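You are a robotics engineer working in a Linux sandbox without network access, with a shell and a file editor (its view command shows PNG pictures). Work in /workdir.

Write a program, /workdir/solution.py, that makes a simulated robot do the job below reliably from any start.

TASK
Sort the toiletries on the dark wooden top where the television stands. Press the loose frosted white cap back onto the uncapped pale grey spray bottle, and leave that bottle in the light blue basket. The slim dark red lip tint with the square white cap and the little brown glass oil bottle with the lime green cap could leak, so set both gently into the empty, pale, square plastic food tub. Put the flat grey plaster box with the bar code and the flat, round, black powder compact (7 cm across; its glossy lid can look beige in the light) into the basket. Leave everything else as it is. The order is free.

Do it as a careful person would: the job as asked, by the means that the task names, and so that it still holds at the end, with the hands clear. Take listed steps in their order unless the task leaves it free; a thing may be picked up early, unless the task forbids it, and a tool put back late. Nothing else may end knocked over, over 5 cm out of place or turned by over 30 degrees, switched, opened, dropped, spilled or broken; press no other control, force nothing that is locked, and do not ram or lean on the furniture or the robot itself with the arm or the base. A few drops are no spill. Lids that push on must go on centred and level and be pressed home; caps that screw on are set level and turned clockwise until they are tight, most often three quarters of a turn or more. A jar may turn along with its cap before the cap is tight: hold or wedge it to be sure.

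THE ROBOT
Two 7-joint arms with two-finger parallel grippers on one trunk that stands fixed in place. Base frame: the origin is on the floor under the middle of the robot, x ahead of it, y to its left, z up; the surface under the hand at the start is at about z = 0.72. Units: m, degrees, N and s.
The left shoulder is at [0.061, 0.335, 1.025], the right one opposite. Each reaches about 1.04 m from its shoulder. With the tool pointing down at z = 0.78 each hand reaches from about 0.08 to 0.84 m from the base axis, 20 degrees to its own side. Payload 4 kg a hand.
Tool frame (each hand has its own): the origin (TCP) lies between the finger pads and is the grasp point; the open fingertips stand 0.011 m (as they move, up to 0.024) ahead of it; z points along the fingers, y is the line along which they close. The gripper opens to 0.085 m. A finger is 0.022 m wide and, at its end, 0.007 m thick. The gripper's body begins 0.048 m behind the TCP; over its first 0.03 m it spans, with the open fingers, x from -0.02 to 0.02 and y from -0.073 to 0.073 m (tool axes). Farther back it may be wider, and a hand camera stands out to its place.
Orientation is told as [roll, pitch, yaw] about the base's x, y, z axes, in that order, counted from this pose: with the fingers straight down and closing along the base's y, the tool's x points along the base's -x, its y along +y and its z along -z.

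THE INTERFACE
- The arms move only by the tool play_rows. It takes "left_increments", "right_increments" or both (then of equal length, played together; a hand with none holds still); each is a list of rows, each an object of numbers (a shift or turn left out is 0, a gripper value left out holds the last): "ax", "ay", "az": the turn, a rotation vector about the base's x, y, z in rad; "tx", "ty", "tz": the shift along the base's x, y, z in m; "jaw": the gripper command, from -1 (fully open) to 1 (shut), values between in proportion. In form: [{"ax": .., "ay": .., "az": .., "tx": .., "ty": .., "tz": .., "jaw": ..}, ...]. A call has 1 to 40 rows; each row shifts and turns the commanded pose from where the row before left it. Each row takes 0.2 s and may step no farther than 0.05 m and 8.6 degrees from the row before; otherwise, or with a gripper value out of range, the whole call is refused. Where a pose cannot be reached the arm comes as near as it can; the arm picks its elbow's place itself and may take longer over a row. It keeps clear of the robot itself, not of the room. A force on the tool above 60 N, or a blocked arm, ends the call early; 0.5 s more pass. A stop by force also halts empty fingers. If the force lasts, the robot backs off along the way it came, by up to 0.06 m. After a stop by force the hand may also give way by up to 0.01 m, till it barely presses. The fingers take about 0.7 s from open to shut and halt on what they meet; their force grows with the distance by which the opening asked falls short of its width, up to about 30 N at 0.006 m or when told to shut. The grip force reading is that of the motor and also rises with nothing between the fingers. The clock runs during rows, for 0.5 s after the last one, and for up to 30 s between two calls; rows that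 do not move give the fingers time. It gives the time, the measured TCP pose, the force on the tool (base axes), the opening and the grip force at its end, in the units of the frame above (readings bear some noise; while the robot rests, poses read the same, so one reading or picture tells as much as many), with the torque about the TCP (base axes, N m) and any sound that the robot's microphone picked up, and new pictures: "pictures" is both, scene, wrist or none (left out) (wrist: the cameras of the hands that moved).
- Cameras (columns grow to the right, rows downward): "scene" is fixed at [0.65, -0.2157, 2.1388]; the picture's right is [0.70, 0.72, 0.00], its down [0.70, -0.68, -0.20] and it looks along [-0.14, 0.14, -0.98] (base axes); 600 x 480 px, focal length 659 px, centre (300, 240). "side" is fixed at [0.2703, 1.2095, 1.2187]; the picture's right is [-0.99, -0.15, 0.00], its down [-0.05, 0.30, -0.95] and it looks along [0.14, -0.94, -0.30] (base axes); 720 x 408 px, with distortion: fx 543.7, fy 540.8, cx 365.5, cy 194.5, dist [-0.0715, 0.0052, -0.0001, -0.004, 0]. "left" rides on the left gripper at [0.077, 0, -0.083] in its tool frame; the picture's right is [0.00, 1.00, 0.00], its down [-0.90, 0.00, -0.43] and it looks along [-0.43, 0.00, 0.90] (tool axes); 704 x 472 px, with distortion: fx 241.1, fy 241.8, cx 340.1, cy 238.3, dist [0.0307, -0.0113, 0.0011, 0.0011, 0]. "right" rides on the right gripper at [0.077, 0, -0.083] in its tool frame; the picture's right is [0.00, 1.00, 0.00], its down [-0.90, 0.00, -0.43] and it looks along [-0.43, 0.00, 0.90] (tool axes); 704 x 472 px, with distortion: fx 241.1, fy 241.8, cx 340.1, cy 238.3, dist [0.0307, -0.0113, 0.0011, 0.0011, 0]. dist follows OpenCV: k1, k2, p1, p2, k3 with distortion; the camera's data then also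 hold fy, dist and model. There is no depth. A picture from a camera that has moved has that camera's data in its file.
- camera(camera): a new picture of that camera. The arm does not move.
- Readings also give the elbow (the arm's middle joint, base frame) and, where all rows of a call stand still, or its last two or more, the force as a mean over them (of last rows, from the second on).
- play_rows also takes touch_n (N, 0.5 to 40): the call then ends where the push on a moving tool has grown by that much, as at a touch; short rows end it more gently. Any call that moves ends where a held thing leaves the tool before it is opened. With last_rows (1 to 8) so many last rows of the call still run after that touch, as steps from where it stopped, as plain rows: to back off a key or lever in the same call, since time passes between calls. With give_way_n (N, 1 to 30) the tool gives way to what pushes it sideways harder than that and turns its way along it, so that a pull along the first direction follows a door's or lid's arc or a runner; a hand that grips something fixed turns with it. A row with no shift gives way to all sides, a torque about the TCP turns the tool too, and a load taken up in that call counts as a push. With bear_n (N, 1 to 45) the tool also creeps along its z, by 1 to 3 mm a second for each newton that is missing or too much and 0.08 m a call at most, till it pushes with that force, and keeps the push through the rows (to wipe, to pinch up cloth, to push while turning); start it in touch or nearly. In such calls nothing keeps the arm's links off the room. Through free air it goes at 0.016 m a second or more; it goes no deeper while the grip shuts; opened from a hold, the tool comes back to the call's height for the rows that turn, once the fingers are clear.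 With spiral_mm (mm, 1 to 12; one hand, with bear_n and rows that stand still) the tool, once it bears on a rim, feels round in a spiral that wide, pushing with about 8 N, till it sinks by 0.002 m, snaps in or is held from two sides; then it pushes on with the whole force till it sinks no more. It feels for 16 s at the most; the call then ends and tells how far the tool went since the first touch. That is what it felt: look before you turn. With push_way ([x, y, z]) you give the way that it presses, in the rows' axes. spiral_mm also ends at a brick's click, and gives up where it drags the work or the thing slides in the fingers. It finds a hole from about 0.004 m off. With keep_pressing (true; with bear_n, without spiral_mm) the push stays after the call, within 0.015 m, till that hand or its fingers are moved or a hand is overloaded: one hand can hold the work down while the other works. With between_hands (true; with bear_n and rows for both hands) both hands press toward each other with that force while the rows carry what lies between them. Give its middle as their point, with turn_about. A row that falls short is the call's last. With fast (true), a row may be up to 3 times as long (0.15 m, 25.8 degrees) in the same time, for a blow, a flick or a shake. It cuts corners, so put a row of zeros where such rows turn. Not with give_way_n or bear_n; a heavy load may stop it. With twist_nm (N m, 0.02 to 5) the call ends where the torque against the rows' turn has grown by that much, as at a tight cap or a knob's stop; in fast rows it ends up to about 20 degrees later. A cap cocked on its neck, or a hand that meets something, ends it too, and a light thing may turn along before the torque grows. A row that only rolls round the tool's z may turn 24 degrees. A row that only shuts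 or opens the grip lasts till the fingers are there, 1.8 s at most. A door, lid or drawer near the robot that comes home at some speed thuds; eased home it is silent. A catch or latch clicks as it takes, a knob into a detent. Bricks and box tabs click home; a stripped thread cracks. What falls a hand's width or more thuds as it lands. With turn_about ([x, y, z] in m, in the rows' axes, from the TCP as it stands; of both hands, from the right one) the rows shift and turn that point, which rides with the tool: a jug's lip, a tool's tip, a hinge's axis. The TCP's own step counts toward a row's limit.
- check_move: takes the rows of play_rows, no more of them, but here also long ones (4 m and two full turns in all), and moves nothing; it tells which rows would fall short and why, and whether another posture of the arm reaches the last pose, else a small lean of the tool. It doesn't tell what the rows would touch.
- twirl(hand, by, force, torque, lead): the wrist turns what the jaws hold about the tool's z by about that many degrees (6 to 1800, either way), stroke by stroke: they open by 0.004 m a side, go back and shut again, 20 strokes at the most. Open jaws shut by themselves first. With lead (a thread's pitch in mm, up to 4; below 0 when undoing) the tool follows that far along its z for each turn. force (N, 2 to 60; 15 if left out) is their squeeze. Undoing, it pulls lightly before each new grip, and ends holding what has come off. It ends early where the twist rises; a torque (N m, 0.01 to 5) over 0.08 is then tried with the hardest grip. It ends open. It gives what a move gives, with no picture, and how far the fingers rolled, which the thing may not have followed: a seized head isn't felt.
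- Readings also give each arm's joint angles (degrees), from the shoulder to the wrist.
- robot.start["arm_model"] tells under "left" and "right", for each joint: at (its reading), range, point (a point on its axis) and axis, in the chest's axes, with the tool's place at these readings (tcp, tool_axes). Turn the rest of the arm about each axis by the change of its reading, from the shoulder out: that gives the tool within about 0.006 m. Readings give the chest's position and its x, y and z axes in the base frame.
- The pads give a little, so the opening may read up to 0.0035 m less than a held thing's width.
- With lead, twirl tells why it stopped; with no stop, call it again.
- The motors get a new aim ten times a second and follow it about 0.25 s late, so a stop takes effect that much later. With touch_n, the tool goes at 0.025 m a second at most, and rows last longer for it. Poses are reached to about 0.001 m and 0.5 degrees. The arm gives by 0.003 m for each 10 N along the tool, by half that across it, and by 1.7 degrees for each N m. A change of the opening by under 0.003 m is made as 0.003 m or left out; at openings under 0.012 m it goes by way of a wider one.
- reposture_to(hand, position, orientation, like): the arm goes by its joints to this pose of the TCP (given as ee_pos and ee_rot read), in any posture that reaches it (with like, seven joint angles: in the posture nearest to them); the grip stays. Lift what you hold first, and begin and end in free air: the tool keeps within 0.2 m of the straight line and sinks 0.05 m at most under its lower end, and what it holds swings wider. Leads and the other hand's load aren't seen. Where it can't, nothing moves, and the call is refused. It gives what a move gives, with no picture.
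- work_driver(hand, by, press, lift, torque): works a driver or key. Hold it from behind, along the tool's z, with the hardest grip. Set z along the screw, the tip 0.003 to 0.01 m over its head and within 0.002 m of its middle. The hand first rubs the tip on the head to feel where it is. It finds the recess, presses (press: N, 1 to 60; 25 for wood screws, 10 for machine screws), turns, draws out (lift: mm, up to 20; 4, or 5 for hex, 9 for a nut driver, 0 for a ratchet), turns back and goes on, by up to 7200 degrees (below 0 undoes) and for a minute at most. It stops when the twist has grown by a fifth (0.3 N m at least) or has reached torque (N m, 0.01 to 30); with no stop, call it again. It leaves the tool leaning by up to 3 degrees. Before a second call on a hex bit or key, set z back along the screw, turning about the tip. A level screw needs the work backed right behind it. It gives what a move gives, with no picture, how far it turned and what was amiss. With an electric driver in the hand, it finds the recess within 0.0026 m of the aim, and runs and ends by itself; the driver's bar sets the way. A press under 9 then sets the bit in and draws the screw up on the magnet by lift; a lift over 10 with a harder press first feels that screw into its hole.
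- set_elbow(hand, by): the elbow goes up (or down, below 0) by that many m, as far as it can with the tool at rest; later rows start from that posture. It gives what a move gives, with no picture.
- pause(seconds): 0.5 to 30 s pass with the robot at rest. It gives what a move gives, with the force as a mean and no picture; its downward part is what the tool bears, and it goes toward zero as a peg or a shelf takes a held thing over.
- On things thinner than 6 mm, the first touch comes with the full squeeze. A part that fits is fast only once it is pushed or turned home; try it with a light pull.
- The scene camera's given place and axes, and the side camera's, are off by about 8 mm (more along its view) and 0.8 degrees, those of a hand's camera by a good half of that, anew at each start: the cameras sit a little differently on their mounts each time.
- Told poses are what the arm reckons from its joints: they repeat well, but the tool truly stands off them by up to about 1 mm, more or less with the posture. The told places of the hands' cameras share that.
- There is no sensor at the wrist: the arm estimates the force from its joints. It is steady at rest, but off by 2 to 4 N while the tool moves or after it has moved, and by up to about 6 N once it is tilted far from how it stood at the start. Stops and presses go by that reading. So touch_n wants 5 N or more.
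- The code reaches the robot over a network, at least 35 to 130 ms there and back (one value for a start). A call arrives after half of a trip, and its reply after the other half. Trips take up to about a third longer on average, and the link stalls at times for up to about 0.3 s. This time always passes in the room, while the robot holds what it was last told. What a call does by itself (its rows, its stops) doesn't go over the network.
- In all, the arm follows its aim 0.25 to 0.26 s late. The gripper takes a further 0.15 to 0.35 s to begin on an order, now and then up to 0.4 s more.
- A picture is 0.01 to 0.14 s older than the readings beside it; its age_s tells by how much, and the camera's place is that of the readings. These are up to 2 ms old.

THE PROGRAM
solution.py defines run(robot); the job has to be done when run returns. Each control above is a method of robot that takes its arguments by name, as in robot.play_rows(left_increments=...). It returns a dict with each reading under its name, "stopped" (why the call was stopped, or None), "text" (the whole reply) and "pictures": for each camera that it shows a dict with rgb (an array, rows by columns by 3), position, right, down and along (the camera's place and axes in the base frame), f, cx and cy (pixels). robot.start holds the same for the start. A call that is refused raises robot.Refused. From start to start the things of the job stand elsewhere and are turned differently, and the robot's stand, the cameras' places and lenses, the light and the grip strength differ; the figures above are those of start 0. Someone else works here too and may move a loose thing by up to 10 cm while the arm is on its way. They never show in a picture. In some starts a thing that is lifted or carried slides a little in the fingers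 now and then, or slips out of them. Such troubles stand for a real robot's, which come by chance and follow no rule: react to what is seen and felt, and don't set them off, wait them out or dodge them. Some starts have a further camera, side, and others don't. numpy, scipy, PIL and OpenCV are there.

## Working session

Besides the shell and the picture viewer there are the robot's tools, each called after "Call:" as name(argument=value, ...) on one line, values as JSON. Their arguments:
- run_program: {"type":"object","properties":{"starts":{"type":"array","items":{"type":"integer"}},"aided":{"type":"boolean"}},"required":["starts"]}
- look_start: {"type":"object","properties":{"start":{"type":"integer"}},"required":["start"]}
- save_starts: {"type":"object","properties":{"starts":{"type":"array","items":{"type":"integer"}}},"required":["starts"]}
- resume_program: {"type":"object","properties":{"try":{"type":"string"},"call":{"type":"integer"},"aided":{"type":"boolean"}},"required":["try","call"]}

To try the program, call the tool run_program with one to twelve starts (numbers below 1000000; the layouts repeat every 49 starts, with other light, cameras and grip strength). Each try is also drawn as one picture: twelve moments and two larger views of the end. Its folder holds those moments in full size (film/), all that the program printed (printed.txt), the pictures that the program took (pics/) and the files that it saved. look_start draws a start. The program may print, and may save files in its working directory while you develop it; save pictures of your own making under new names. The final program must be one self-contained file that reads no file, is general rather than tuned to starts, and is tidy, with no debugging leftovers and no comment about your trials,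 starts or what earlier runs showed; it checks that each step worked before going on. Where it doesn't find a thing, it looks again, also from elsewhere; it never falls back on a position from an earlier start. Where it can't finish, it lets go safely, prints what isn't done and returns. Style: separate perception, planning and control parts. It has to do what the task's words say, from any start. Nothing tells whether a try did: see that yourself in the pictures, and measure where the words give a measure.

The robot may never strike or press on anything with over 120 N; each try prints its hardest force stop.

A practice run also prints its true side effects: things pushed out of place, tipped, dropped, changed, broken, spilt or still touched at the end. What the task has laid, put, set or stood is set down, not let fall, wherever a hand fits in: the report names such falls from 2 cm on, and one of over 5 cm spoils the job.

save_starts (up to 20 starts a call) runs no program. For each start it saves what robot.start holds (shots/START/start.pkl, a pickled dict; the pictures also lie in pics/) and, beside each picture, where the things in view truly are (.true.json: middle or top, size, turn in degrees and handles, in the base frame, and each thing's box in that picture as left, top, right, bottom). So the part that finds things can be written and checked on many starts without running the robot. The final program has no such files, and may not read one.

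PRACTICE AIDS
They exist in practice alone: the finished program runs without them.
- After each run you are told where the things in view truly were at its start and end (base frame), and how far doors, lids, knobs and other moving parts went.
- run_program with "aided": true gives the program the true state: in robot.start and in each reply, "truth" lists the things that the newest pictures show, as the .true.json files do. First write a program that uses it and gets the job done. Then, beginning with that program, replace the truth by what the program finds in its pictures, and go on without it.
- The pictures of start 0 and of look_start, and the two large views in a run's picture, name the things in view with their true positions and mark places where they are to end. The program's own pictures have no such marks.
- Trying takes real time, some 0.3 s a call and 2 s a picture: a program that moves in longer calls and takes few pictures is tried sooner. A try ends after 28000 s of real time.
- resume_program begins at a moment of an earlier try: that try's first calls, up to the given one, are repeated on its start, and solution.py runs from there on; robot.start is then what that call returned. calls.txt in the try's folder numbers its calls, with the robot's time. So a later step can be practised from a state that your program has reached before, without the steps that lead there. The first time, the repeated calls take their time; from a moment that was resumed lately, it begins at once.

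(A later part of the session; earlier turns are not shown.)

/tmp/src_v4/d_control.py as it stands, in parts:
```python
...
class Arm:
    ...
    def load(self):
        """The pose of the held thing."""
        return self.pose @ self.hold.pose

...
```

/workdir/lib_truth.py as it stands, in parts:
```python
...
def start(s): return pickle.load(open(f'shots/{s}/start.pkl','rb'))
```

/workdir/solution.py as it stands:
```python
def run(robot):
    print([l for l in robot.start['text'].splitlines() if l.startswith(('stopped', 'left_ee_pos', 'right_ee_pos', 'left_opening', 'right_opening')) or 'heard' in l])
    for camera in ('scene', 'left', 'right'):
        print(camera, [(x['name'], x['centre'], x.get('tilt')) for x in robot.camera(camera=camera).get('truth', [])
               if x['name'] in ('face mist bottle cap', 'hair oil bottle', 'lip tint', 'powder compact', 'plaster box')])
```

Call:
resume_program(try="053_start81019", call=232, aided=true)

```text
start 81019: the program ran to its end; ended at 240 s after 3 calls; force stops 0; side effects: none; picture: runs/054_start81019/film.png
truly, at the start (base frame, m): face mist bottle middle [0.482, -0.056, 0.779], turned -15.0 degrees; lip tint middle [0.569, 0.098, 0.757], turned -110.0 degrees; food box middle [0.758, 0.286, 0.745], turned -172.0 degrees; hair oil bottle middle [0.764, 0.113, 0.755], turned -135.0 degrees; powder compact middle [0.892, 0.204, 0.725], turned 125.0 degrees; plastic basket middle [0.526, 0.016, 0.774], turned -148.0 degrees; plaster box middle [0.291, -0.165, 0.729], turned -85.0 degrees; television middle [0.574, -0.241, 0.925], turned -135.0 degrees; face mist bottle button middle [0.482, -0.056, 0.848], slid to -0.0 (shut 0.0, open 0.005); body scrub tube middle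 [0.465, -0.012, 0.782], turned 144.0 degrees; face mist bottle cap middle [0.446, -0.148, 0.738], turned -135.0 degrees; lip tint cap middle [0.569, 0.098, 0.803], turned -110.0 degrees; floss box lid middle [0.425, -0.235, 0.733], turned to -0.0 degrees (shut 0.0, open 105.0); pill box lid middle [0.336, -0.16, 0.732], turned to -0.0 degrees (shut 0.0, open 105.0); day cream tube middle [0.462, 0.029, 0.78], turned 116.0 degrees; baby shoe middle [0.539, -0.001, 0.774]
truly, at the end (base frame, m): face mist bottle middle [0.483, -0.057, 0.779], turned -15.0 degrees; lip tint middle [0.769, 0.304, 0.757], turned -140.0 degrees; food box middle [0.758, 0.286, 0.745], turned -172.0 degrees; hair oil bottle middle [0.745, 0.273, 0.758], turned -140.0 degrees; powder compact middle [0.928, 0.257, 0.726], turned 124.0 degrees; plastic basket middle [0.526, 0.016, 0.774], turned -148.0 degrees; plaster box middle [0.291, -0.165, 0.729], turned -85.0 degrees; powder compact lid middle [0.929, 0.257, 0.735], turned to -0.0 degrees (shut 0.0, open 110.0); eye cream jar lid middle [1.056, 0.199, 0.762], turned -135.0 degrees; eye cream jar middle [1.056, 0.199, 0.745], turned -135.0 degrees; toner bottle middle [1.076, 0.245, 0.79], turned -85.0 degrees; toner cap middle [1.076, 0.245, 0.844], turned -85.0 degrees; lip tint cap middle [0.769, 0.304, 0.803], turned -140.0 degrees; emery board middle [0.985, 0.091, 0.725], turned -45.0 degrees; lid middle [0.745, 0.273, 0.79], turned -140.0 degrees; sun cream tube middle [1.118, 0.253, 0.779], turned 60.0 degrees
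truly, parts that move: face mist bottle button slides from 0 (shut) to 5 (open) mm: -0 at the start, -0 to -0 on the way, -0 at the end; floss box lid turns from 0 (shut) to 105 (open) degrees: -0 at the start, -0 to -0 on the way, -0 at the end; pill box lid turns from 0 (shut) to 105 (open) degrees: -0 at the start, -0 to -0 on the way, -0 at the end; television power button slides from 0 (shut) to 2 (open) mm: -0 at the start, -0 to -0 on the way, -0 at the end; powder compact lid turns from 0 (shut) to 110 (open) degrees: -0 at the start, -0 to -0 on the way, -0 at the end
['left_ee_pos: [0.9298, 0.2551, 0.7663]', 'left_opening: 0.0564', 'right_ee_pos: [0.1429, -0.1048, 1.0259]', 'right_opening: 0.0851', 'stopped in row 2 (left hand): the held thing left the tool; the commanded pose is now the measured one']
scene [('lip tint', [0.769, 0.304, 0.757], 0), ('hair oil bottle', [0.745, 0.273, 0.758], 0), ('powder compact', [0.928, 0.257, 0.726], 0), ('plaster box', [0.291, -0.165, 0.729], 0)]
left [('lip tint', [0.769, 0.304, 0.757], 0), ('hair oil bottle', [0.745, 0.273, 0.758], 0), ('powder compact', [0.928, 0.257, 0.726], 0), ('plaster box', [0.291, -0.165, 0.729], 0)]
right [('lip tint', [0.769, 0.304, 0.757], 0), ('hair oil bottle', [0.745, 0.273, 0.758], 0), ('powder compact', [0.928, 0.257, 0.726], 0), ('plaster box', [0.291, -0.165, 0.729], 0)]
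```

Call:
resume_program(try="053_start81023", call=141, aided=true)

```text
start 81023: the program ran to its end; ended at 156 s after 3 calls; force stops 0; side effects: none; picture: runs/055_start81023/film.png
truly, at the start (base frame, m): face mist bottle middle [0.517, -0.021, 0.779], turned -15.0 degrees; lip tint middle [0.604, 0.133, 0.757], turned -110.0 degrees; food box middle [0.889, 0.418, 0.745], turned 144.0 degrees; hair oil bottle middle [0.799, 0.149, 0.755], turned -135.0 degrees; powder compact middle [0.807, 0.284, 0.725], turned -142.0 degrees; plastic basket middle [0.561, 0.051, 0.774], turned -148.0 degrees; plaster box middle [0.326, -0.13, 0.729], turned -85.0 degrees; television middle [0.609, -0.206, 0.925], turned -135.0 degrees; face mist bottle button middle [0.517, -0.021, 0.848], slid to -0.0 (shut 0.0, open 0.005); lip tint cap middle [0.604, 0.133, 0.803], turned -110.0 degrees; face mist bottle cap middle [0.481, -0.113, 0.738], turned -135.0 degrees; body scrub tube middle [0.5, 0.023, 0.782], turned 144.0 degrees; floss box lid middle [0.461, -0.2, 0.733], turned to -0.0 degrees (shut 0.0, open 105.0); pill box lid middle [0.371, -0.125, 0.732], turned to -0.0 degrees (shut 0.0, open 105.0); eraser middle [0.427, -0.193, 0.724], turned -130.0 degrees; floss box middle [0.461, -0.2, 0.725], turned -148.0 degrees
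truly, at the end (base frame, m): face mist bottle middle [0.518, -0.021, 0.779], turned -15.0 degrees; lip tint middle [0.604, 0.133, 0.757], turned -110.0 degrees; food box middle [0.889, 0.418, 0.745], turned 144.0 degrees; hair oil bottle middle [0.831, 0.238, 0.755], turned -116.0 degrees; powder compact middle [0.807, 0.284, 0.725], turned -142.0 degrees; plastic basket middle [0.561, 0.051, 0.774], turned -148.0 degrees; plaster box middle [0.326, -0.13, 0.729], turned -85.0 degrees; lid middle [0.83, 0.239, 0.787], turned -116.0 degrees; powder compact lid middle [0.806, 0.284, 0.735], turned to -0.0 degrees (shut 0.0, open 110.0); television power button middle [0.814, 0.063, 0.759], slid to -0.0 (shut 0.0, open 0.002); cloudy pouch middle [0.937, 0.089, 0.726]; cotton pad box middle [0.738, 0.042, 0.775], turned -135.0 degrees; emery board middle [1.02, 0.127, 0.725], turned -45.0 degrees; lip tint cap middle [0.604, 0.133, 0.803], turned -110.0 degrees; baby shoe middle [0.622, 0.069, 0.774]; eye cream jar lid middle [1.091, 0.234, 0.762], turned -135.0 degrees
truly, parts that move: face mist bottle button slides from 0 (shut) to 5 (open) mm: -0 at the start, -0 to -0 on the way, -0 at the end; floss box lid turns from 0 (shut) to 105 (open) degrees: -0 at the start, -0 to -0 on the way, -0 at the end; pill box lid turns from 0 (shut) to 105 (open) degrees: -0 at the start, -0 to -0 on the way, -0 at the end; television power button slides from 0 (shut) to 2 (open) mm: -0 at the start, -0 to -0 on the way, -0 at the end; powder compact lid turns from 0 (shut) to 110 (open) degrees: -0 at the start, -0 to -0 on the way, -0 at the end; earbud case lid turns from 0 (shut) to 105 (open) degrees: -0 at the start, -0 to -0 on the way, -0 at the end
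['left_ee_pos: [0.8249, 0.2334, 0.8231]', 'left_opening: 0.0099', 'right_ee_pos: [0.1409, -0.1051, 1.0248]', 'right_opening: 0.0851', 'stopped in row 5 (left hand): the held thing left the tool; the commanded pose is now the measured one']
scene [('lip tint', [0.604, 0.133, 0.757], 0), ('hair oil bottle', [0.831, 0.237, 0.755], 2), ('powder compact', [0.807, 0.284, 0.725], 0), ('plaster box', [0.326, -0.13, 0.729], 0)]
left [('lip tint', [0.604, 0.133, 0.757], 0), ('hair oil bottle', [0.831, 0.234, 0.755], 4), ('powder compact', [0.807, 0.284, 0.725], 0), ('plaster box', [0.326, -0.13, 0.729], 0)]
right [('lip tint', [0.604, 0.133, 0.757], 0), ('hair oil bottle', [0.831, 0.236, 0.755], 0), ('powder compact', [0.807, 0.284, 0.725], 0), ('plaster box', [0.326, -0.13, 0.729], 0)]
```

Call:
resume_program(try="053_start81031", call=356, aided=true)

```text
start 81031: the program ran to its end; ended at 375 s after 3 calls; force stops 0; side effects: none; picture: runs/056_start81031/film.png
truly, at the start (base frame, m): face mist bottle middle [0.623, -0.056, 0.779], turned -15.0 degrees; lip tint middle [0.71, 0.098, 0.757], turned -110.0 degrees; food box middle [0.94, 0.249, 0.745], turned -75.0 degrees; hair oil bottle middle [0.905, 0.113, 0.755], turned -135.0 degrees; powder compact middle [0.799, 0.214, 0.725], turned 16.0 degrees; plastic basket middle [0.667, 0.016, 0.774], turned -148.0 degrees; plaster box middle [0.432, -0.165, 0.729], turned -85.0 degrees; face mist bottle button middle [0.623, -0.056, 0.848], slid to -0.0 (shut 0.0, open 0.005); television middle [0.715, -0.241, 0.925], turned -135.0 degrees; pill box lid middle [0.477, -0.16, 0.732], turned to -0.0 degrees (shut 0.0, open 105.0); body scrub tube middle [0.607, -0.012, 0.782],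 turned 144.0 degrees; pill box middle [0.478, -0.161, 0.724], turned -157.0 degrees; face mist bottle cap middle [0.587, -0.148, 0.738], turned -135.0 degrees; paper slip middle [0.523, -0.122, 0.72], its own corners [[0.533, -0.072, 0.72], [0.476, -0.138, 0.72], [0.513, -0.171, 0.72], [0.571, -0.105, 0.72]], 100% lying open; day cream tube middle [0.603, 0.029, 0.78], turned 116.0 degrees; battery pack middle [0.471, -0.248, 0.728], turned -131.0 degrees
truly, at the end (base frame, m): face mist bottle middle [0.624, -0.056, 0.779], turned -15.0 degrees; lip tint middle [0.961, 0.238, 0.757], turned -101.0 degrees; food box middle [0.94, 0.249, 0.745], turned -75.0 degrees; hair oil bottle middle [0.924, 0.259, 0.758], turned -70.0 degrees; powder compact middle [0.718, 0.0, 0.8], turned -23.0 degrees; plastic basket middle [0.667, 0.016, 0.774], turned -148.0 degrees; plaster box middle [0.724, -0.009, 0.82], turned -146.0 degrees; battery pack middle [0.471, -0.248, 0.728], turned -131.0 degrees; coat button middle [0.445, -0.333, 0.722], turned -135.0 degrees; day cream tube middle [0.604, 0.029, 0.78], turned 116.0 degrees; finger ring middle [0.471, -0.319, 0.723], turned -135.0 degrees; pill box lid middle [0.477, -0.16, 0.732], turned to -0.0 degrees (shut 0.0, open 105.0); earbud case lid middle [0.455, -0.39, 0.738], turned to -0.0 degrees (shut 0.0, open 105.0); pill box middle [0.478, -0.161, 0.724], turned -157.0 degrees; balm jar lid middle [0.502, -0.358, 0.744], turned -135.0 degrees; hair pin middle [0.496, -0.291, 0.723], turned -139.0 degrees
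truly, parts that move: face mist bottle button slides from 0 (shut) to 5 (open) mm: -0 at the start, -0 to -0 on the way, -0 at the end; pill box lid turns from 0 (shut) to 105 (open) degrees: -0 at the start, -0 to -0 on the way, -0 at the end; earbud case lid turns from 0 (shut) to 105 (open) degrees: -0 at the start, -0 to -0 on the way, -0 at the end; powder compact lid turns from 0 (shut) to 110 (open) degrees: -0 at the start, -0 to -0 on the way, -0 at the end; television power button slides from 0 (shut) to 2 (open) mm: -0 at the start, -0 to -0 on the way, -0 at the end; floss box lid turns from 0 (shut) to 105 (open) degrees: -0 at the start, -0 to -0 on the way, -0 at the end
['left_ee_pos: [0.3725, 0.15, 1.0247]', 'left_opening: 0.0696', 'right_ee_pos: [0.2858, -0.2473, 1.0248]', 'right_opening: 0.0271']
scene [('lip tint', [0.961, 0.238, 0.757], 0), ('hair oil bottle', [0.924, 0.259, 0.758], 0), ('powder compact', [0.718, 0.0, 0.8], 22), ('plaster box', [0.724, -0.009, 0.82], 21)]
left [('lip tint', [0.961, 0.238, 0.757], 0), ('hair oil bottle', [0.924, 0.259, 0.758], 0), ('powder compact', [0.718, 0.0, 0.8], 22), ('plaster box', [0.724, -0.009, 0.82], 21)]
right [('lip tint', [0.961, 0.238, 0.757], 0), ('hair oil bottle', [0.924, 0.259, 0.758], 0), ('powder compact', [0.718, 0.0, 0.8], 22), ('plaster box', [0.724, -0.009, 0.82], 21)]
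```

```bash
cd /workdir && cp /tmp/solution_v4_final.py /workdir/solution.py && cmp /tmp/solution_v4_final.py solution.py && wc -l solution.py && python -m py_compile solution.py && echo ok && head -40 solution.py && grep -nE "open\(|pickle|truth|imwrite|\.save\(|start[0-9]|TODO|debug" solution.py | head
```

```text
2194 solution.py
ok
"""Sort the toiletries on the television's top.

Parts, in this order:
  models      what the hand and the things of the job look like
  perception  pictures -> the top's edge, camera mounts, heights, poses of things
  planning    poses and paths that are within reach and keep clear of the room
  control     the two arms
  the job     the steps, each with its check
"""
from contextlib import suppress
from copy import copy
from dataclasses import dataclass, replace
from functools import lru_cache, partial
from itertools import combinations, cycle, islice, product
from typing import Callable

import cv2
import numpy as np
from scipy import ndimage
from scipy.optimize import least_squares
from scipy.spatial import cKDTree
from scipy.spatial.transform import Rotation

TOP = 0.72
HANDS = ("left", "right")
UP = np.array([0.0, 0.0, 1.0])


class Trouble(Exception):
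    """A step did not go as planned; it may be tried again."""


class OutOfReach(Trouble):
    """A move cannot be made; nothing has happened."""


def other_side(side):
    return "right" if side == "left" else "left"
```

```bash
cd /workdir && ls && ls -d */053* tries/053* 2>/dev/null | head -20; cat build.py | head -40
```

```text
__pycache__
build.py
dev
lib_truth.py
pics
runs
shots
sol_dev.py
solution.py
src
start0
tmp.py
runs/053_start81003
runs/053_start81007
runs/053_start81011
runs/053_start81015
runs/053_start81019
runs/053_start81023
runs/053_start81027
runs/053_start81031
runs/053_start81035
runs/053_start81039
runs/053_start81043
runs/053_start81047
import glob,sys
parts=sorted(glob.glob('src/[a-e]_*.py'))+sys.argv[2:]
open(sys.argv[1] if len(sys.argv)>1 else 'solution.py','w').write(''.join(open(p).read() for p in parts))
```

```bash
cd /workdir && cmp /tmp/solution_v4_final.py solution.py && echo same && python build.py /tmp/rebuild.py && cmp /tmp/rebuild.py solution.py && echo rebuilt_same; ls runs | tail -12; ls runs/053_start81031; cat runs/053_start81031/printed.txt; wc -l runs/053_start81031/calls.txt; grep -n "bear_n" runs/053_start81031/calls.txt | cut -c1-200; sed -n 132,160p runs/053_start81031/calls.txt | cut -c1-170; tail -5 runs/053_start81031/calls.txt | cut -c1-170
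```

```text
same
rebuilt_same
053_start81015
053_start81019
053_start81023
053_start81027
053_start81031
053_start81035
053_start81039
053_start81043
053_start81047
054_start81019
055_start81023
056_start81031
calls.txt
film
film.png
pics
printed.txt
solution.py
The bottle is capped and all four things are in their containers.
356 runs/053_start81031/calls.txt
132 155.6 s play_rows
133 156.4 s play_rows
134 157.3 s play_rows
135 158.1 s play_rows
136 158.9 s play_rows
137 159.7 s play_rows
138 160.5 s play_rows
139 161.3 s play_rows
140 161.4 s check_move
141 162.6 s play_rows
142 162.8 s check_move
143 165.2 s play_rows
144 167.0 s play_rows
145 167.2 s check_move
146 170.7 s play_rows
147 170.8 s camera
148 171.0 s check_move
149 174.5 s play_rows
150 174.6 s camera
151 175.5 s play_rows
152 177.0 s play_rows
153 178.6 s play_rows
154 178.7 s check_move
155 181.9 s play_rows
156 182.0 s camera
157 183.5 s play_rows
158 183.6 s camera
159 183.8 s check_move
160 184.8 s play_rows
352 368.7 s camera
353 370.8 s check_move
354 373.0 s play_rows
355 373.2 s check_move
356 374.5 s play_rows
```

```bash
cd /workdir && cmp runs/053_start81031/solution.py solution.py && echo "053 ran this very file"; ls runs/056_start81031 runs/053_start81031/film; cat runs/056_start81031/solution.py | head -30; cat runs/056_start81031/printed.txt | head -40; tail -3 runs/056_start81031/calls.txt
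```

```text
053 ran this very file
runs/053_start81031/film:
00_0s.png
01_22s.png
02_48s.png
03_84s.png
04_101s.png
05_121s.png
06_154s.png
07_184s.png
08_221s.png
09_261s.png
10_324s.png
11_375s.png

runs/056_start81031:
calls.txt
film
film.png
pics
printed.txt
solution.py
def run(robot):
    print([l for l in robot.start['text'].splitlines() if l.startswith(('stopped', 'left_ee_pos', 'right_ee_pos', 'left_opening', 'right_opening')) or 'heard' in l])
    for camera in ('scene', 'left', 'right'):
        print(camera, [(x['name'], x['centre'], x.get('tilt')) for x in robot.camera(camera=camera).get('truth', [])
               if x['name'] in ('face mist bottle cap', 'hair oil bottle', 'lip tint', 'powder compact', 'plaster box')])
['left_ee_pos: [0.3725, 0.15, 1.0247]', 'left_opening: 0.0696', 'right_ee_pos: [0.2858, -0.2473, 1.0248]', 'right_opening: 0.0271']
scene [('lip tint', [0.961, 0.238, 0.757], 0), ('hair oil bottle', [0.924, 0.259, 0.758], 0), ('powder compact', [0.718, 0.0, 0.8], 22), ('plaster box', [0.724, -0.009, 0.82], 21)]
left [('lip tint', [0.961, 0.238, 0.757], 0), ('hair oil bottle', [0.924, 0.259, 0.758], 0), ('powder compact', [0.718, 0.0, 0.8], 22), ('plaster box', [0.724, -0.009, 0.82], 21)]
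right [('lip tint', [0.961, 0.238, 0.757], 0), ('hair oil bottle', [0.924, 0.259, 0.758], 0), ('powder compact', [0.718, 0.0, 0.8], 22), ('plaster box', [0.724, -0.009, 0.82], 21)]
357 374.6 s camera
358 374.8 s camera
359 374.9 s camera
```

View /workdir/runs/053_start81031/film.png

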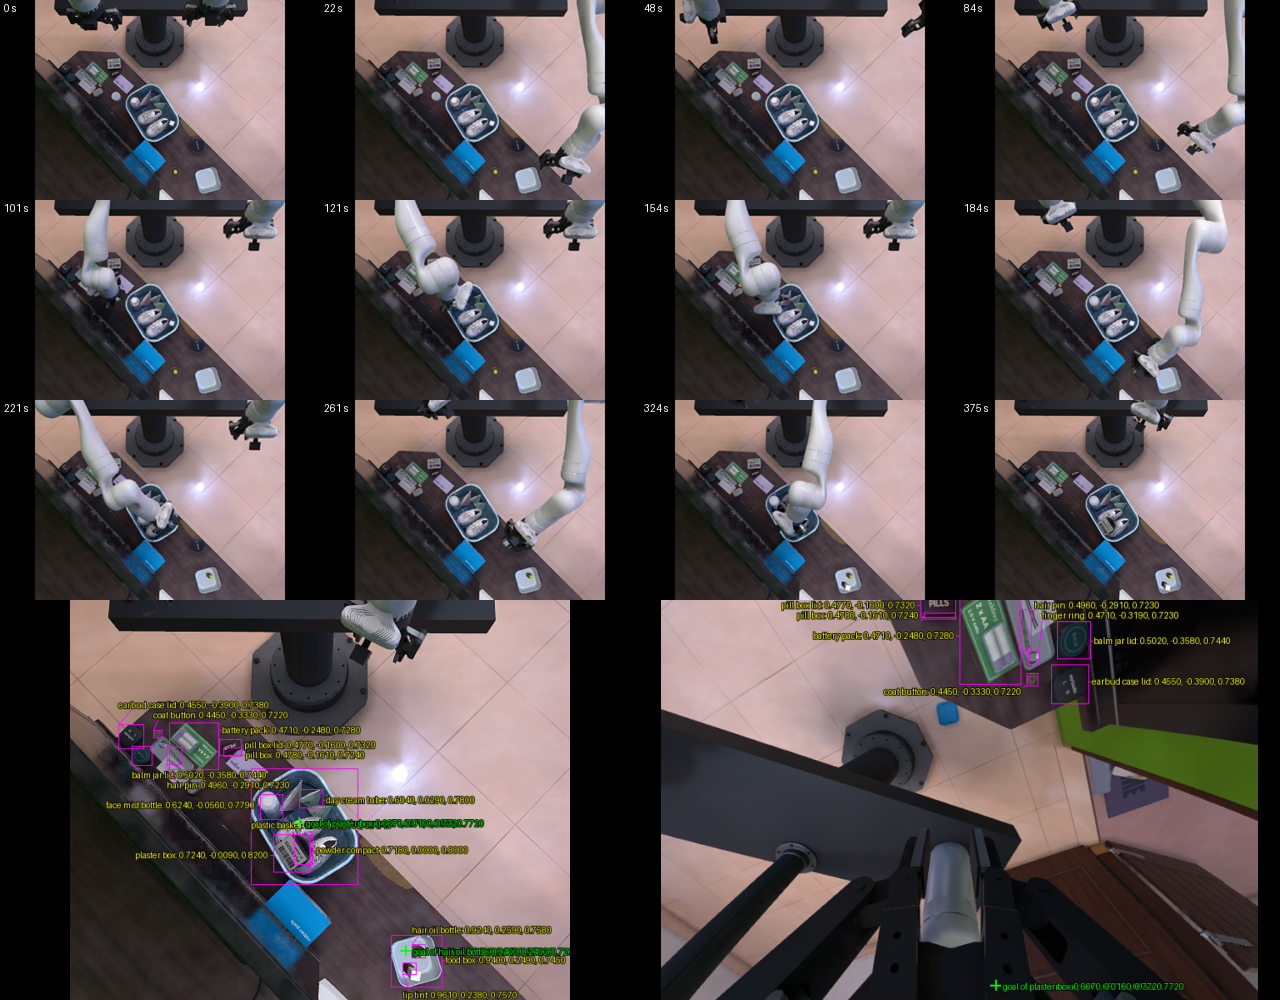

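```bash
cd /workdir && cat > solution.py <<'EOF'
def run(robot):
    print([l for l in robot.start['text'].splitlines() if 'heard' in l or 'sound' in l or l.startswith('stopped')])
    for camera in ('right', 'scene', 'left'):
        print(camera, [(x['name'], x.get('centre'), x.get('size'), x.get('tilt')) for x in robot.camera(camera=camera).get('truth', [])
               if 'mist' in x['name'] or 'basket' in x['name']])
EOF
```

```text
(no output)
```

Call:
resume_program(try="053_start81031", call=146, aided=true)

```text
start 81031: the program ran to its end; ended at 171 s after 3 calls; force stops 0; side effects: none; picture: runs/057_start81031/film.png
truly, at the start (base frame, m): face mist bottle middle [0.623, -0.056, 0.779], turned -15.0 degrees; lip tint middle [0.71, 0.098, 0.757], turned -110.0 degrees; food box middle [0.94, 0.249, 0.745], turned -75.0 degrees; hair oil bottle middle [0.905, 0.113, 0.755], turned -135.0 degrees; powder compact middle [0.799, 0.214, 0.725], turned 16.0 degrees; plastic basket middle [0.667, 0.016, 0.774], turned -148.0 degrees; plaster box middle [0.432, -0.165, 0.729], turned -85.0 degrees; face mist bottle button middle [0.623, -0.056, 0.848], slid to -0.0 (shut 0.0, open 0.005); television middle [0.715, -0.241, 0.925], turned -135.0 degrees; pill box lid middle [0.477, -0.16, 0.732], turned to -0.0 degrees (shut 0.0, open 105.0); body scrub tube middle [0.607, -0.012, 0.782], turned 144.0 degrees; pill box middle [0.478, -0.161, 0.724], turned -157.0 degrees; face mist bottle cap middle [0.587, -0.148, 0.738], turned -135.0 degrees; paper slip middle [0.523, -0.122, 0.72], its own corners [[0.533, -0.072, 0.72], [0.476, -0.138, 0.72], [0.513, -0.171, 0.72], [0.571, -0.105, 0.72]], 100% lying open; day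 cream tube middle [0.603, 0.029, 0.78], turned 116.0 degrees; battery pack middle [0.471, -0.248, 0.728], turned -131.0 degrees
truly, at the end (base frame, m): face mist bottle middle [0.624, -0.056, 0.779], turned -15.0 degrees; food box middle [0.94, 0.249, 0.745], turned -75.0 degrees; hair oil bottle middle [0.905, 0.113, 0.755], turned -135.0 degrees; powder compact middle [0.799, 0.214, 0.725], turned 16.0 degrees; plastic basket middle [0.667, 0.016, 0.774], turned -148.0 degrees; plaster box middle [0.432, -0.165, 0.729], turned -85.0 degrees; lid middle [0.905, 0.113, 0.787], turned -135.0 degrees; television power button middle [0.92, 0.028, 0.759], slid to -0.0 (shut 0.0, open 0.002); cotton pad box middle [0.844, 0.006, 0.775], turned -135.0 degrees; powder compact lid middle [0.799, 0.213, 0.735], turned to -0.0 degrees (shut 0.0, open 110.0); lip tint cap middle [0.71, 0.098, 0.803], turned -110.0 degrees; baby shoe middle [0.728, 0.033, 0.774]; cloudy pouch middle [1.043, 0.053, 0.726]; soap box middle [0.722, 0.037, 0.74], turned -58.0 degrees; baby shoe middle [0.68, -0.001, 0.774]; emery board middle [1.126, 0.091, 0.725], turned -45.0 degrees
truly, parts that move: face mist bottle button slides from 0 (shut) to 5 (open) mm: -0 at the start, -0 to -0 on the way, -0 at the end; pill box lid turns from 0 (shut) to 105 (open) degrees: -0 at the start, -0 to -0 on the way, -0 at the end; earbud case lid turns from 0 (shut) to 105 (open) degrees: -0 at the start, -0 to -0 on the way, -0 at the end; powder compact lid turns from 0 (shut) to 110 (open) degrees: -0 at the start, -0 to -0 on the way, -0 at the end; television power button slides from 0 (shut) to 2 (open) mm: -0 at the start, -0 to -0 on the way, -0 at the end; floss box lid turns from 0 (shut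) to 105 (open) degrees: -0 at the start, -0 to -0 on the way, -0 at the end
[]
right [('face mist bottle', [0.624, -0.056, 0.779], [0.039, 0.039, 0.112], 0), ('plastic basket', [0.667, 0.016, 0.774], [0.221, 0.161, 0.109], 0)]
scene [('face mist bottle', [0.624, -0.056, 0.779], [0.039, 0.039, 0.112], 0), ('plastic basket', [0.667, 0.016, 0.774], [0.221, 0.161, 0.109], 0)]
left [('face mist bottle', [0.624, -0.056, 0.779], [0.039, 0.039, 0.112], 0), ('plastic basket', [0.667, 0.016, 0.774], [0.221, 0.161, 0.109], 0)]
```

```bash
cd /workdir && cp /tmp/solution_v4_final.py solution.py && cmp runs/053_start81031/solution.py solution.py && echo restored
```

```text
restored
```

```bash
cd /workdir && ls runs/057_start81031/pics runs/057_start81031/film; ls runs/053_start81031/pics | tr '\n' ' '; sed -n 108,146p runs/053_start81031/calls.txt | tr '\n' ';'; grep -n "snap\|click" solution.py
```

```text
runs/057_start81031/film:
00_0s.png
01_15s.png
02_27s.png
03_42s.png
04_72s.png
05_84s.png
06_101s.png
07_114s.png
08_129s.png
09_146s.png
10_163s.png
11_171s.png

runs/057_start81031/pics:
169_right.json
169_right.png
170_scene.json
170_scene.png
171_left.json
171_left.png
000_left.json 000_left.png 000_right.json 000_right.png 000_scene.json 000_scene.png 000_side.json 000_side.png 006_left.json 006_left.png 009_left.json 009_left.png 012_left.json 012_left.png 016_left.json 016_left.png 019_left.json 019_left.png 022_left.json 022_left.png 026_left.json 026_left.png 029_left.json 029_left.png 032_left.json 032_left.png 039_right.json 039_right.png 042_right.json 042_right.png 045_right.json 045_right.png 049_right.json 049_right.png 052_right.json 052_right.png 055_right.json 055_right.png 058_right.json 058_right.png 062_right.json 062_right.png 069_left.json 069_left.png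 072_left.json 072_left.png 075_left.json 075_left.png 079_left.json 079_left.png 086_right.json 086_right.png 091_right.json 091_right.png 094_right.json 094_right.png 097_right.json 097_right.png 113_right.json 113_right.png 168_left.json 168_left.png 172_left.json 172_left.png 178_left.json 178_left.png 180_left.json 180_left.png 189_left.json 189_left.png 205_left.json 205_left.png 208_left.json 208_left.png 215_right.json 215_right.png 221_right.json 221_right.png 224_right.json 224_right.png 226_right.json 226_right.png 247_right.json 247_right.png 251_right.json 251_right.png 254_right.json 254_right.png 260_left.json 260_left.png 266_left.json 266_left.png 269_left.json 269_left.png 271_left.json 271_left.png 279_left.json 279_left.png 297_left.json 297_left.png 300_left.json 300_left.png 307_left.json 307_left.png 311_left.json 311_left.png 314_left.json 314_left.png 316_left.json 316_left.png 325_left.json 325_left.png 341_left.json 341_left.png 344_left.json 344_left.png 351_left.json 351_left.png 356_left.json 356_left.png 359_left.json 359_left.png 361_left.json 361_left.png 369_left.json 369_left.png 384_left.json 384_left.png 387_left.json 387_left.png 108 127.0 s play_rows;109 129.3 s play_rows;110 130.1 s play_rows;111 130.9 s play_rows;112 131.7 s play_rows;113 132.7 s play_rows;114 132.8 s check_move;115 137.4 s play_rows;116 137.5 s check_move;117 139.6 s play_rows;118 140.8 s play_rows;119 141.0 s check_move;120 142.0 s play_rows;121 142.2 s check_move;122 144.6 s play_rows;123 146.0 s play_rows;124 147.9 s play_rows;125 148.7 s play_rows;126 149.5 s play_rows;127 150.3 s play_rows;128 151.1 s play_rows;129 151.2 s check_move;130 154.0 s play_rows;131 154.8 s play_rows;132 155.6 s play_rows;133 156.4 s play_rows;134 157.3 s play_rows;135 158.1 s play_rows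;136 158.9 s play_rows;137 159.7 s play_rows;138 160.5 s play_rows;139 161.3 s play_rows;140 161.4 s check_move;141 162.6 s play_rows;142 162.8 s check_move;143 165.2 s play_rows;144 167.0 s play_rows;145 167.2 s check_move;146 170.7 s play_rows;1597:        self.snapped = False
1644:        self.snapped |= any("heard" in line and "snap" in line for line in self.reply["text"].splitlines())
1734:    def press_until_snap(self, most):
1735:        """Push straight down, a little harder each time, till something snaps or at `most` newtons."""
1738:            if self.snapped or self.read("ft_force")[2] - resting > most:
1959:        return any(arm.snapped for arm in self.arms.values())
2090:        if arm.load.p[2] > collar.p[2] - 0.006 and not arm.snapped:
2098:        return arm.snapped or arm.load.p[2] < collar.p[2] - 0.006
2125:            arm.press_until_snap(48)
2128:            raise Trouble("the cap did not snap on")
```

View /workdir/runs/057_start81031/film.png

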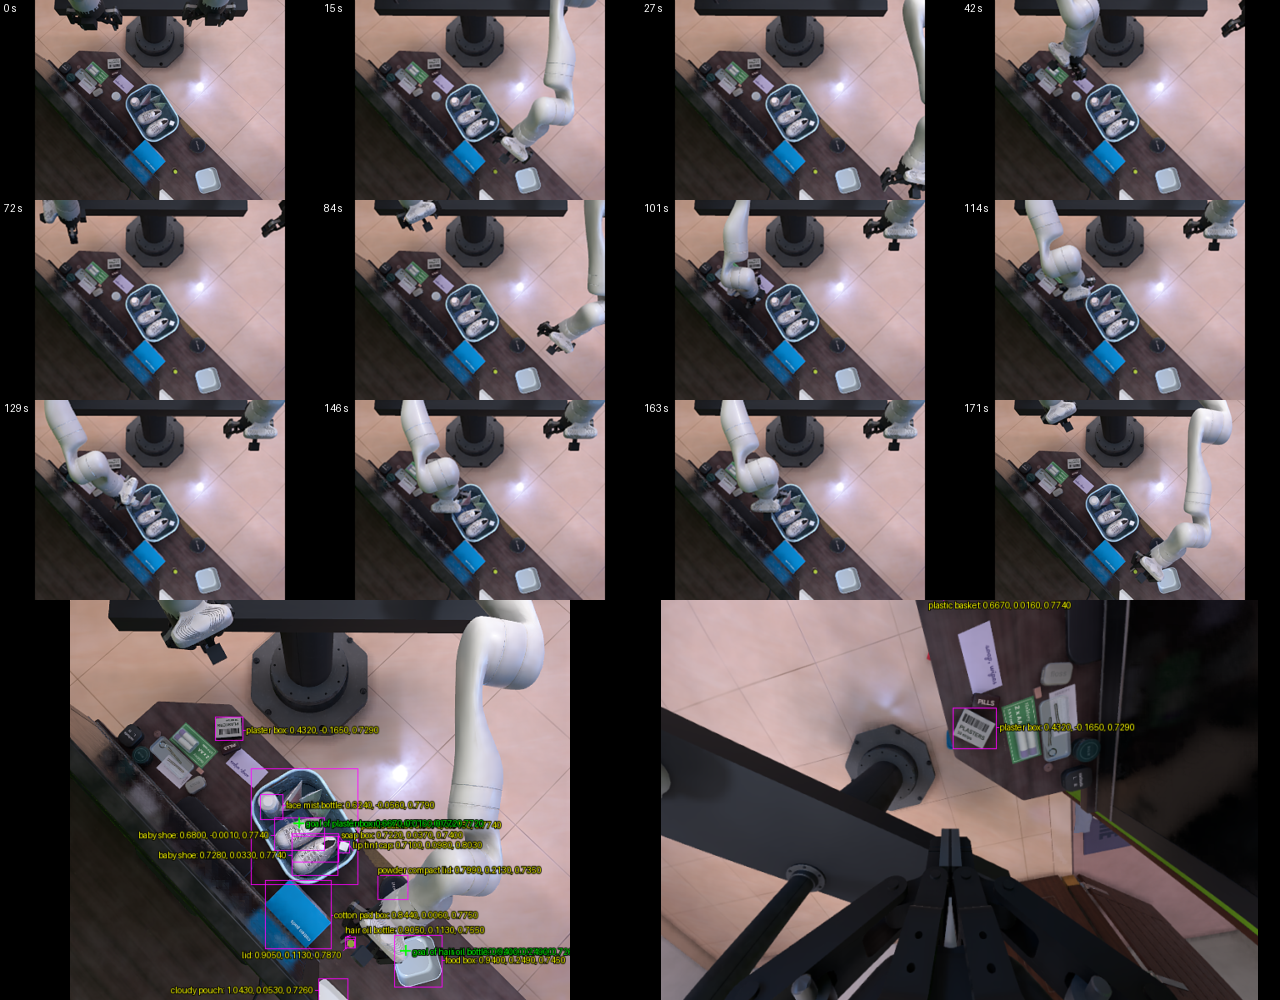

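```bash
cd /workdir && sed -n 2080,2135p solution.py && cat > /tmp/crop.py <<'EOF'
import json, numpy as np, cv2, glob
P=np.array([0.624,-0.056,0.843])
tiles=[]
for n in ['091_right','094_right','097_right','215_right','221_right','224_right','226_right','297_left','300_left','344_left','384_left','387_left']:
    j=json.load(open(f'runs/053_start81031/pics/{n}.json'))
    im=cv2.imread(f'runs/053_start81031/pics/{n}.png')
    d=P-np.array(j['position']); z=d@np.array(j['along'])
    u=j['cx']+j['f']*(d@np.array(j['right']))/z; v=j['cy']+j['f']*(d@np.array(j['down']))/z
    r=max(20,int(j['f']*0.06/z))
    t=cv2.getRectSubPix(im,(2*r,2*r),(float(u),float(v)))
    t=cv2.resize(t,(280,280),interpolation=cv2.INTER_CUBIC)
    cv2.putText(t,n,(5,18),0,0.6,(0,255,255),2); tiles.append(t)
cv2.imwrite('/tmp/cap81031.png',np.vstack([np.hstack(tiles[i:i+4]) for i in (0,4,8)]))
EOF
python /tmp/crop.py
cat > solution.py <<'EOF'
def run(robot):
    print([l for l in robot.start['text'].splitlines() if 'heard' in l or l.startswith(('stopped', 'right_ee_pos', 'right_ft'))])
    print([(x['name'], x.get('centre'), x.get('tilt')) for x in robot.camera(camera='right').get('truth', []) if 'mist' in x['name']])
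EOF
```

```text
        self.release(arm)
        self.place.look_around(arm, thing if soft else goal, 2)
        if not self.is_done(thing):
            raise Trouble(f"the {thing.name} did not stay in the {goal.name}")

    def hook_cap(self, arm, seat):
        """Lower the held cap onto the collar, and hook it over that if it catches; whether it went down."""
        collar = seat.shifted((COLLAR - CAP_SEAT) * UP)
        if not self.set_down(arm, collar, 0.032, 0.018) or arm.load.p[2] > collar.p[2] + 0.008:
            return False
        if arm.load.p[2] > collar.p[2] - 0.006 and not arm.snapped:
            collar = Pose(at_height(collar.p, max(arm.load.p[2], collar.p[2] - 0.002)), collar.R)
            costs = hook_costs(self.room, arm.side, arm.hold, seat)
            tools = arm.hold.tool_at(collar @ hook(1 if costs[0] < costs[1] else -1))
            arm.go(arm.hold.tool_at(collar.shifted(0.008 * UP)))
            arm.settle(tools[0], 0.0006)
            arm.feel_along(tools[1:])
            arm.lower_to(arm.hold.tool_at(collar).p[2] - 0.015)
        return arm.snapped or arm.load.p[2] < collar.p[2] - 0.006

    def seat_cap(self):
        """Bring the cap down over the bottle's collar. A miss may cock it in the fingers: it is taken anew."""
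        arm = self.take(CAP)
        seat = self.aim(arm)
        if not self.hook_cap(arm, seat.shifted(next(self.asides) * seat.R[:, 1])):
            arm.go(arm.hold.tool_at(Pose(arm.load.p + 0.04 * UP, seat.R)))
            raise Trouble("the cap does not go over the bottle's collar")
        self.release(arm)
        self.room.things[CAP] = seat

    def press_cap(self):
        """Press the cap home with the shut fingertips, unless it stands too high to be over the collar."""
        cap = self.room.things[CAP]
        side, tool = plan_press(self.room, self.place.sides, cap.p + CAP.height * UP)
        arm = self.arms[side]
        self.place.make_way(arm, [tool])
        self.place.travel(arm, tool.shifted(0.04 * UP))
        arm.open_to(0.0)
        arm.settle(tool.shifted(0.018 * UP))
        if not arm.lower_to(tool.p[2] - 0.008):
            raise Trouble("the cap is no longer on the bottle")
        too_high = arm.pose.p[2] - tool.p[2]
        if too_high > 0.007:
            self.room.things[CAP] = cap.shifted(too_high * UP)
        else:
            arm.press_until_snap(48)
        arm.go(arm.pose.shifted(0.05 * UP))
        if not self.capped:
            raise Trouble("the cap did not snap on")

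    def do(self, thing):
        for needed in (thing, GOALS[thing]):
            if needed not in self.room.things:
                raise Trouble(f"the {needed.name} was not found")
        if thing is not CAP:
            self.put(thing)
```

Call:
resume_program(try="053_start81031", call=139, aided=true)

```text
start 81031: the program ran to its end; ended at 161 s after 1 calls; force stops 0; side effects: face mist/cap is still touched; picture: runs/058_start81031/film.png
truly, at the start (base frame, m): face mist bottle middle [0.623, -0.056, 0.779], turned -15.0 degrees; lip tint middle [0.71, 0.098, 0.757], turned -110.0 degrees; food box middle [0.94, 0.249, 0.745], turned -75.0 degrees; hair oil bottle middle [0.905, 0.113, 0.755], turned -135.0 degrees; powder compact middle [0.799, 0.214, 0.725], turned 16.0 degrees; plastic basket middle [0.667, 0.016, 0.774], turned -148.0 degrees; plaster box middle [0.432, -0.165, 0.729], turned -85.0 degrees; face mist bottle button middle [0.623, -0.056, 0.848], slid to -0.0 (shut 0.0, open 0.005); television middle [0.715, -0.241, 0.925], turned -135.0 degrees; pill box lid middle [0.477, -0.16, 0.732], turned to -0.0 degrees (shut 0.0, open 105.0); body scrub tube middle [0.607, -0.012, 0.782], turned 144.0 degrees; pill box middle [0.478, -0.161, 0.724], turned -157.0 degrees; face mist bottle cap middle [0.587, -0.148, 0.738], turned -135.0 degrees; paper slip middle [0.523, -0.122, 0.72], its own corners [[0.533, -0.072, 0.72], [0.476, -0.138, 0.72], [0.513, -0.171, 0.72], [0.571, -0.105, 0.72]], 100% lying open; day cream tube middle [0.603, 0.029, 0.78], turned 116.0 degrees; battery pack middle [0.471, -0.248, 0.728], turned -131.0 degrees
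truly, at the end (base frame, m): face mist bottle middle [0.624, -0.056, 0.779], turned -15.0 degrees; lip tint middle [0.71, 0.098, 0.757], turned -110.0 degrees; food box middle [0.94, 0.249, 0.745], turned -75.0 degrees; hair oil bottle middle [0.905, 0.113, 0.755], turned -135.0 degrees; powder compact middle [0.799, 0.214, 0.725], turned 16.0 degrees; plastic basket middle [0.667, 0.016, 0.774], turned -148.0 degrees; plaster box middle [0.432, -0.165, 0.729], turned -85.0 degrees; face mist bottle button middle [0.624, -0.056, 0.848], slid to -0.0 (shut 0.0, open 0.005); face mist bottle cap middle [0.624, -0.056, 0.843], turned 43.0 degrees; body scrub tube middle [0.607, -0.012, 0.782], turned 144.0 degrees; baby shoe middle [0.68, -0.001, 0.774]; day cream tube middle [0.603, 0.029, 0.78], turned 116.0 degrees; face wash tube middle [0.631, 0.048, 0.782], turned 95.0 degrees; face mask box middle [0.673, -0.007, 0.74], turned -148.0 degrees; body scrub tube cap middle [0.607, -0.012, 0.732], turned 144.0 degrees; baby shoe middle [0.728, 0.033, 0.774]
truly, parts that move: face mist bottle button slides from 0 (shut) to 5 (open) mm: -0 at the start, -0 to -0 on the way, -0 at the end; pill box lid turns from 0 (shut) to 105 (open) degrees: -0 at the start, -0 to -0 on the way, -0 at the end; earbud case lid turns from 0 (shut) to 105 (open) degrees: -0 at the start, -0 to -0 on the way, -0 at the end; powder compact lid turns from 0 (shut) to 110 (open) degrees: -0 at the start, -0 to -0 on the way, -0 at the end; television power button slides from 0 (shut) to 2 (open) mm: -0 at the start, -0 to -0 on the way, -0 at the end; floss box lid turns from 0 (shut) to 105 (open) degrees: -0 at the start, -0 to -0 on the way, -0 at the end
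['right_ee_pos: [0.623, -0.054, 0.8843]', 'right_ft_force: [-3.5, 0.1, 22.3]', 'heard: snap']
[('face mist bottle', [0.624, -0.056, 0.779], 0), ('face mist bottle button', [0.624, -0.056, 0.848], None), ('face mist bottle cap', [0.624, -0.056, 0.843], 1)]
```

```bash
cd /workdir && cp /tmp/solution_v4_final.py solution.py && cmp runs/053_start81031/solution.py solution.py && echo restored
```

```text
restored
```

View /tmp/cap81031.png

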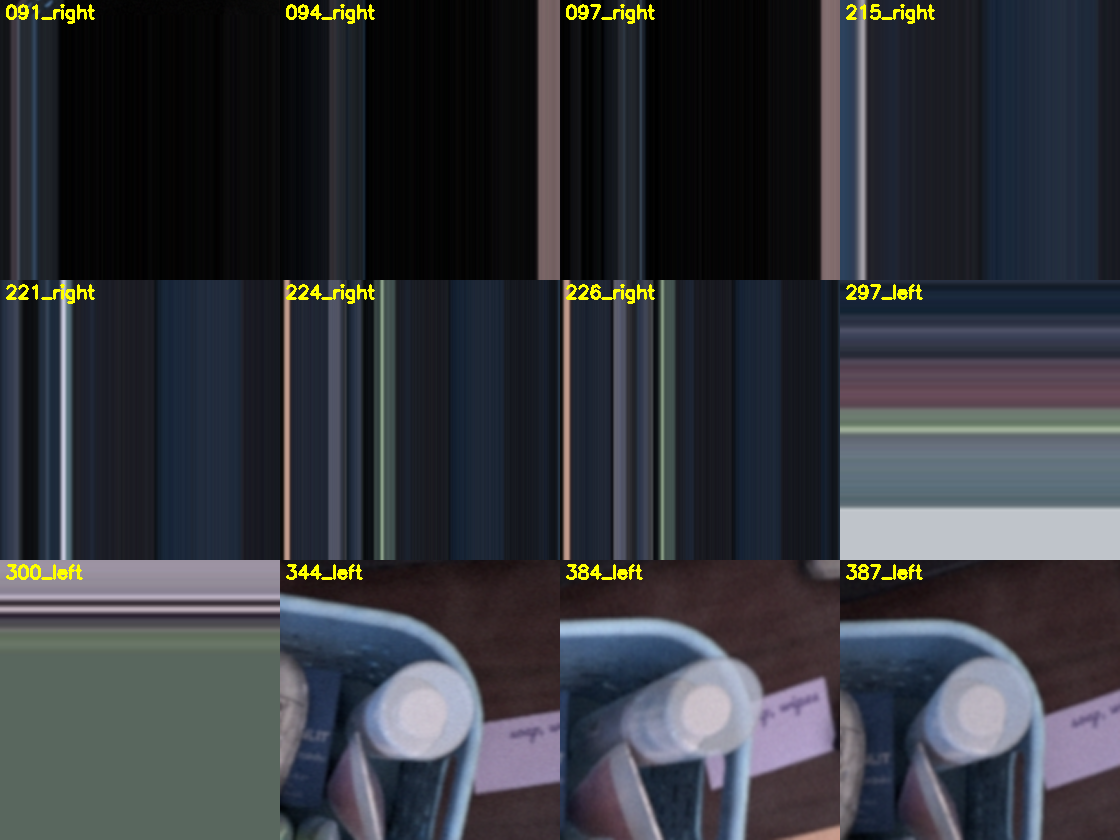

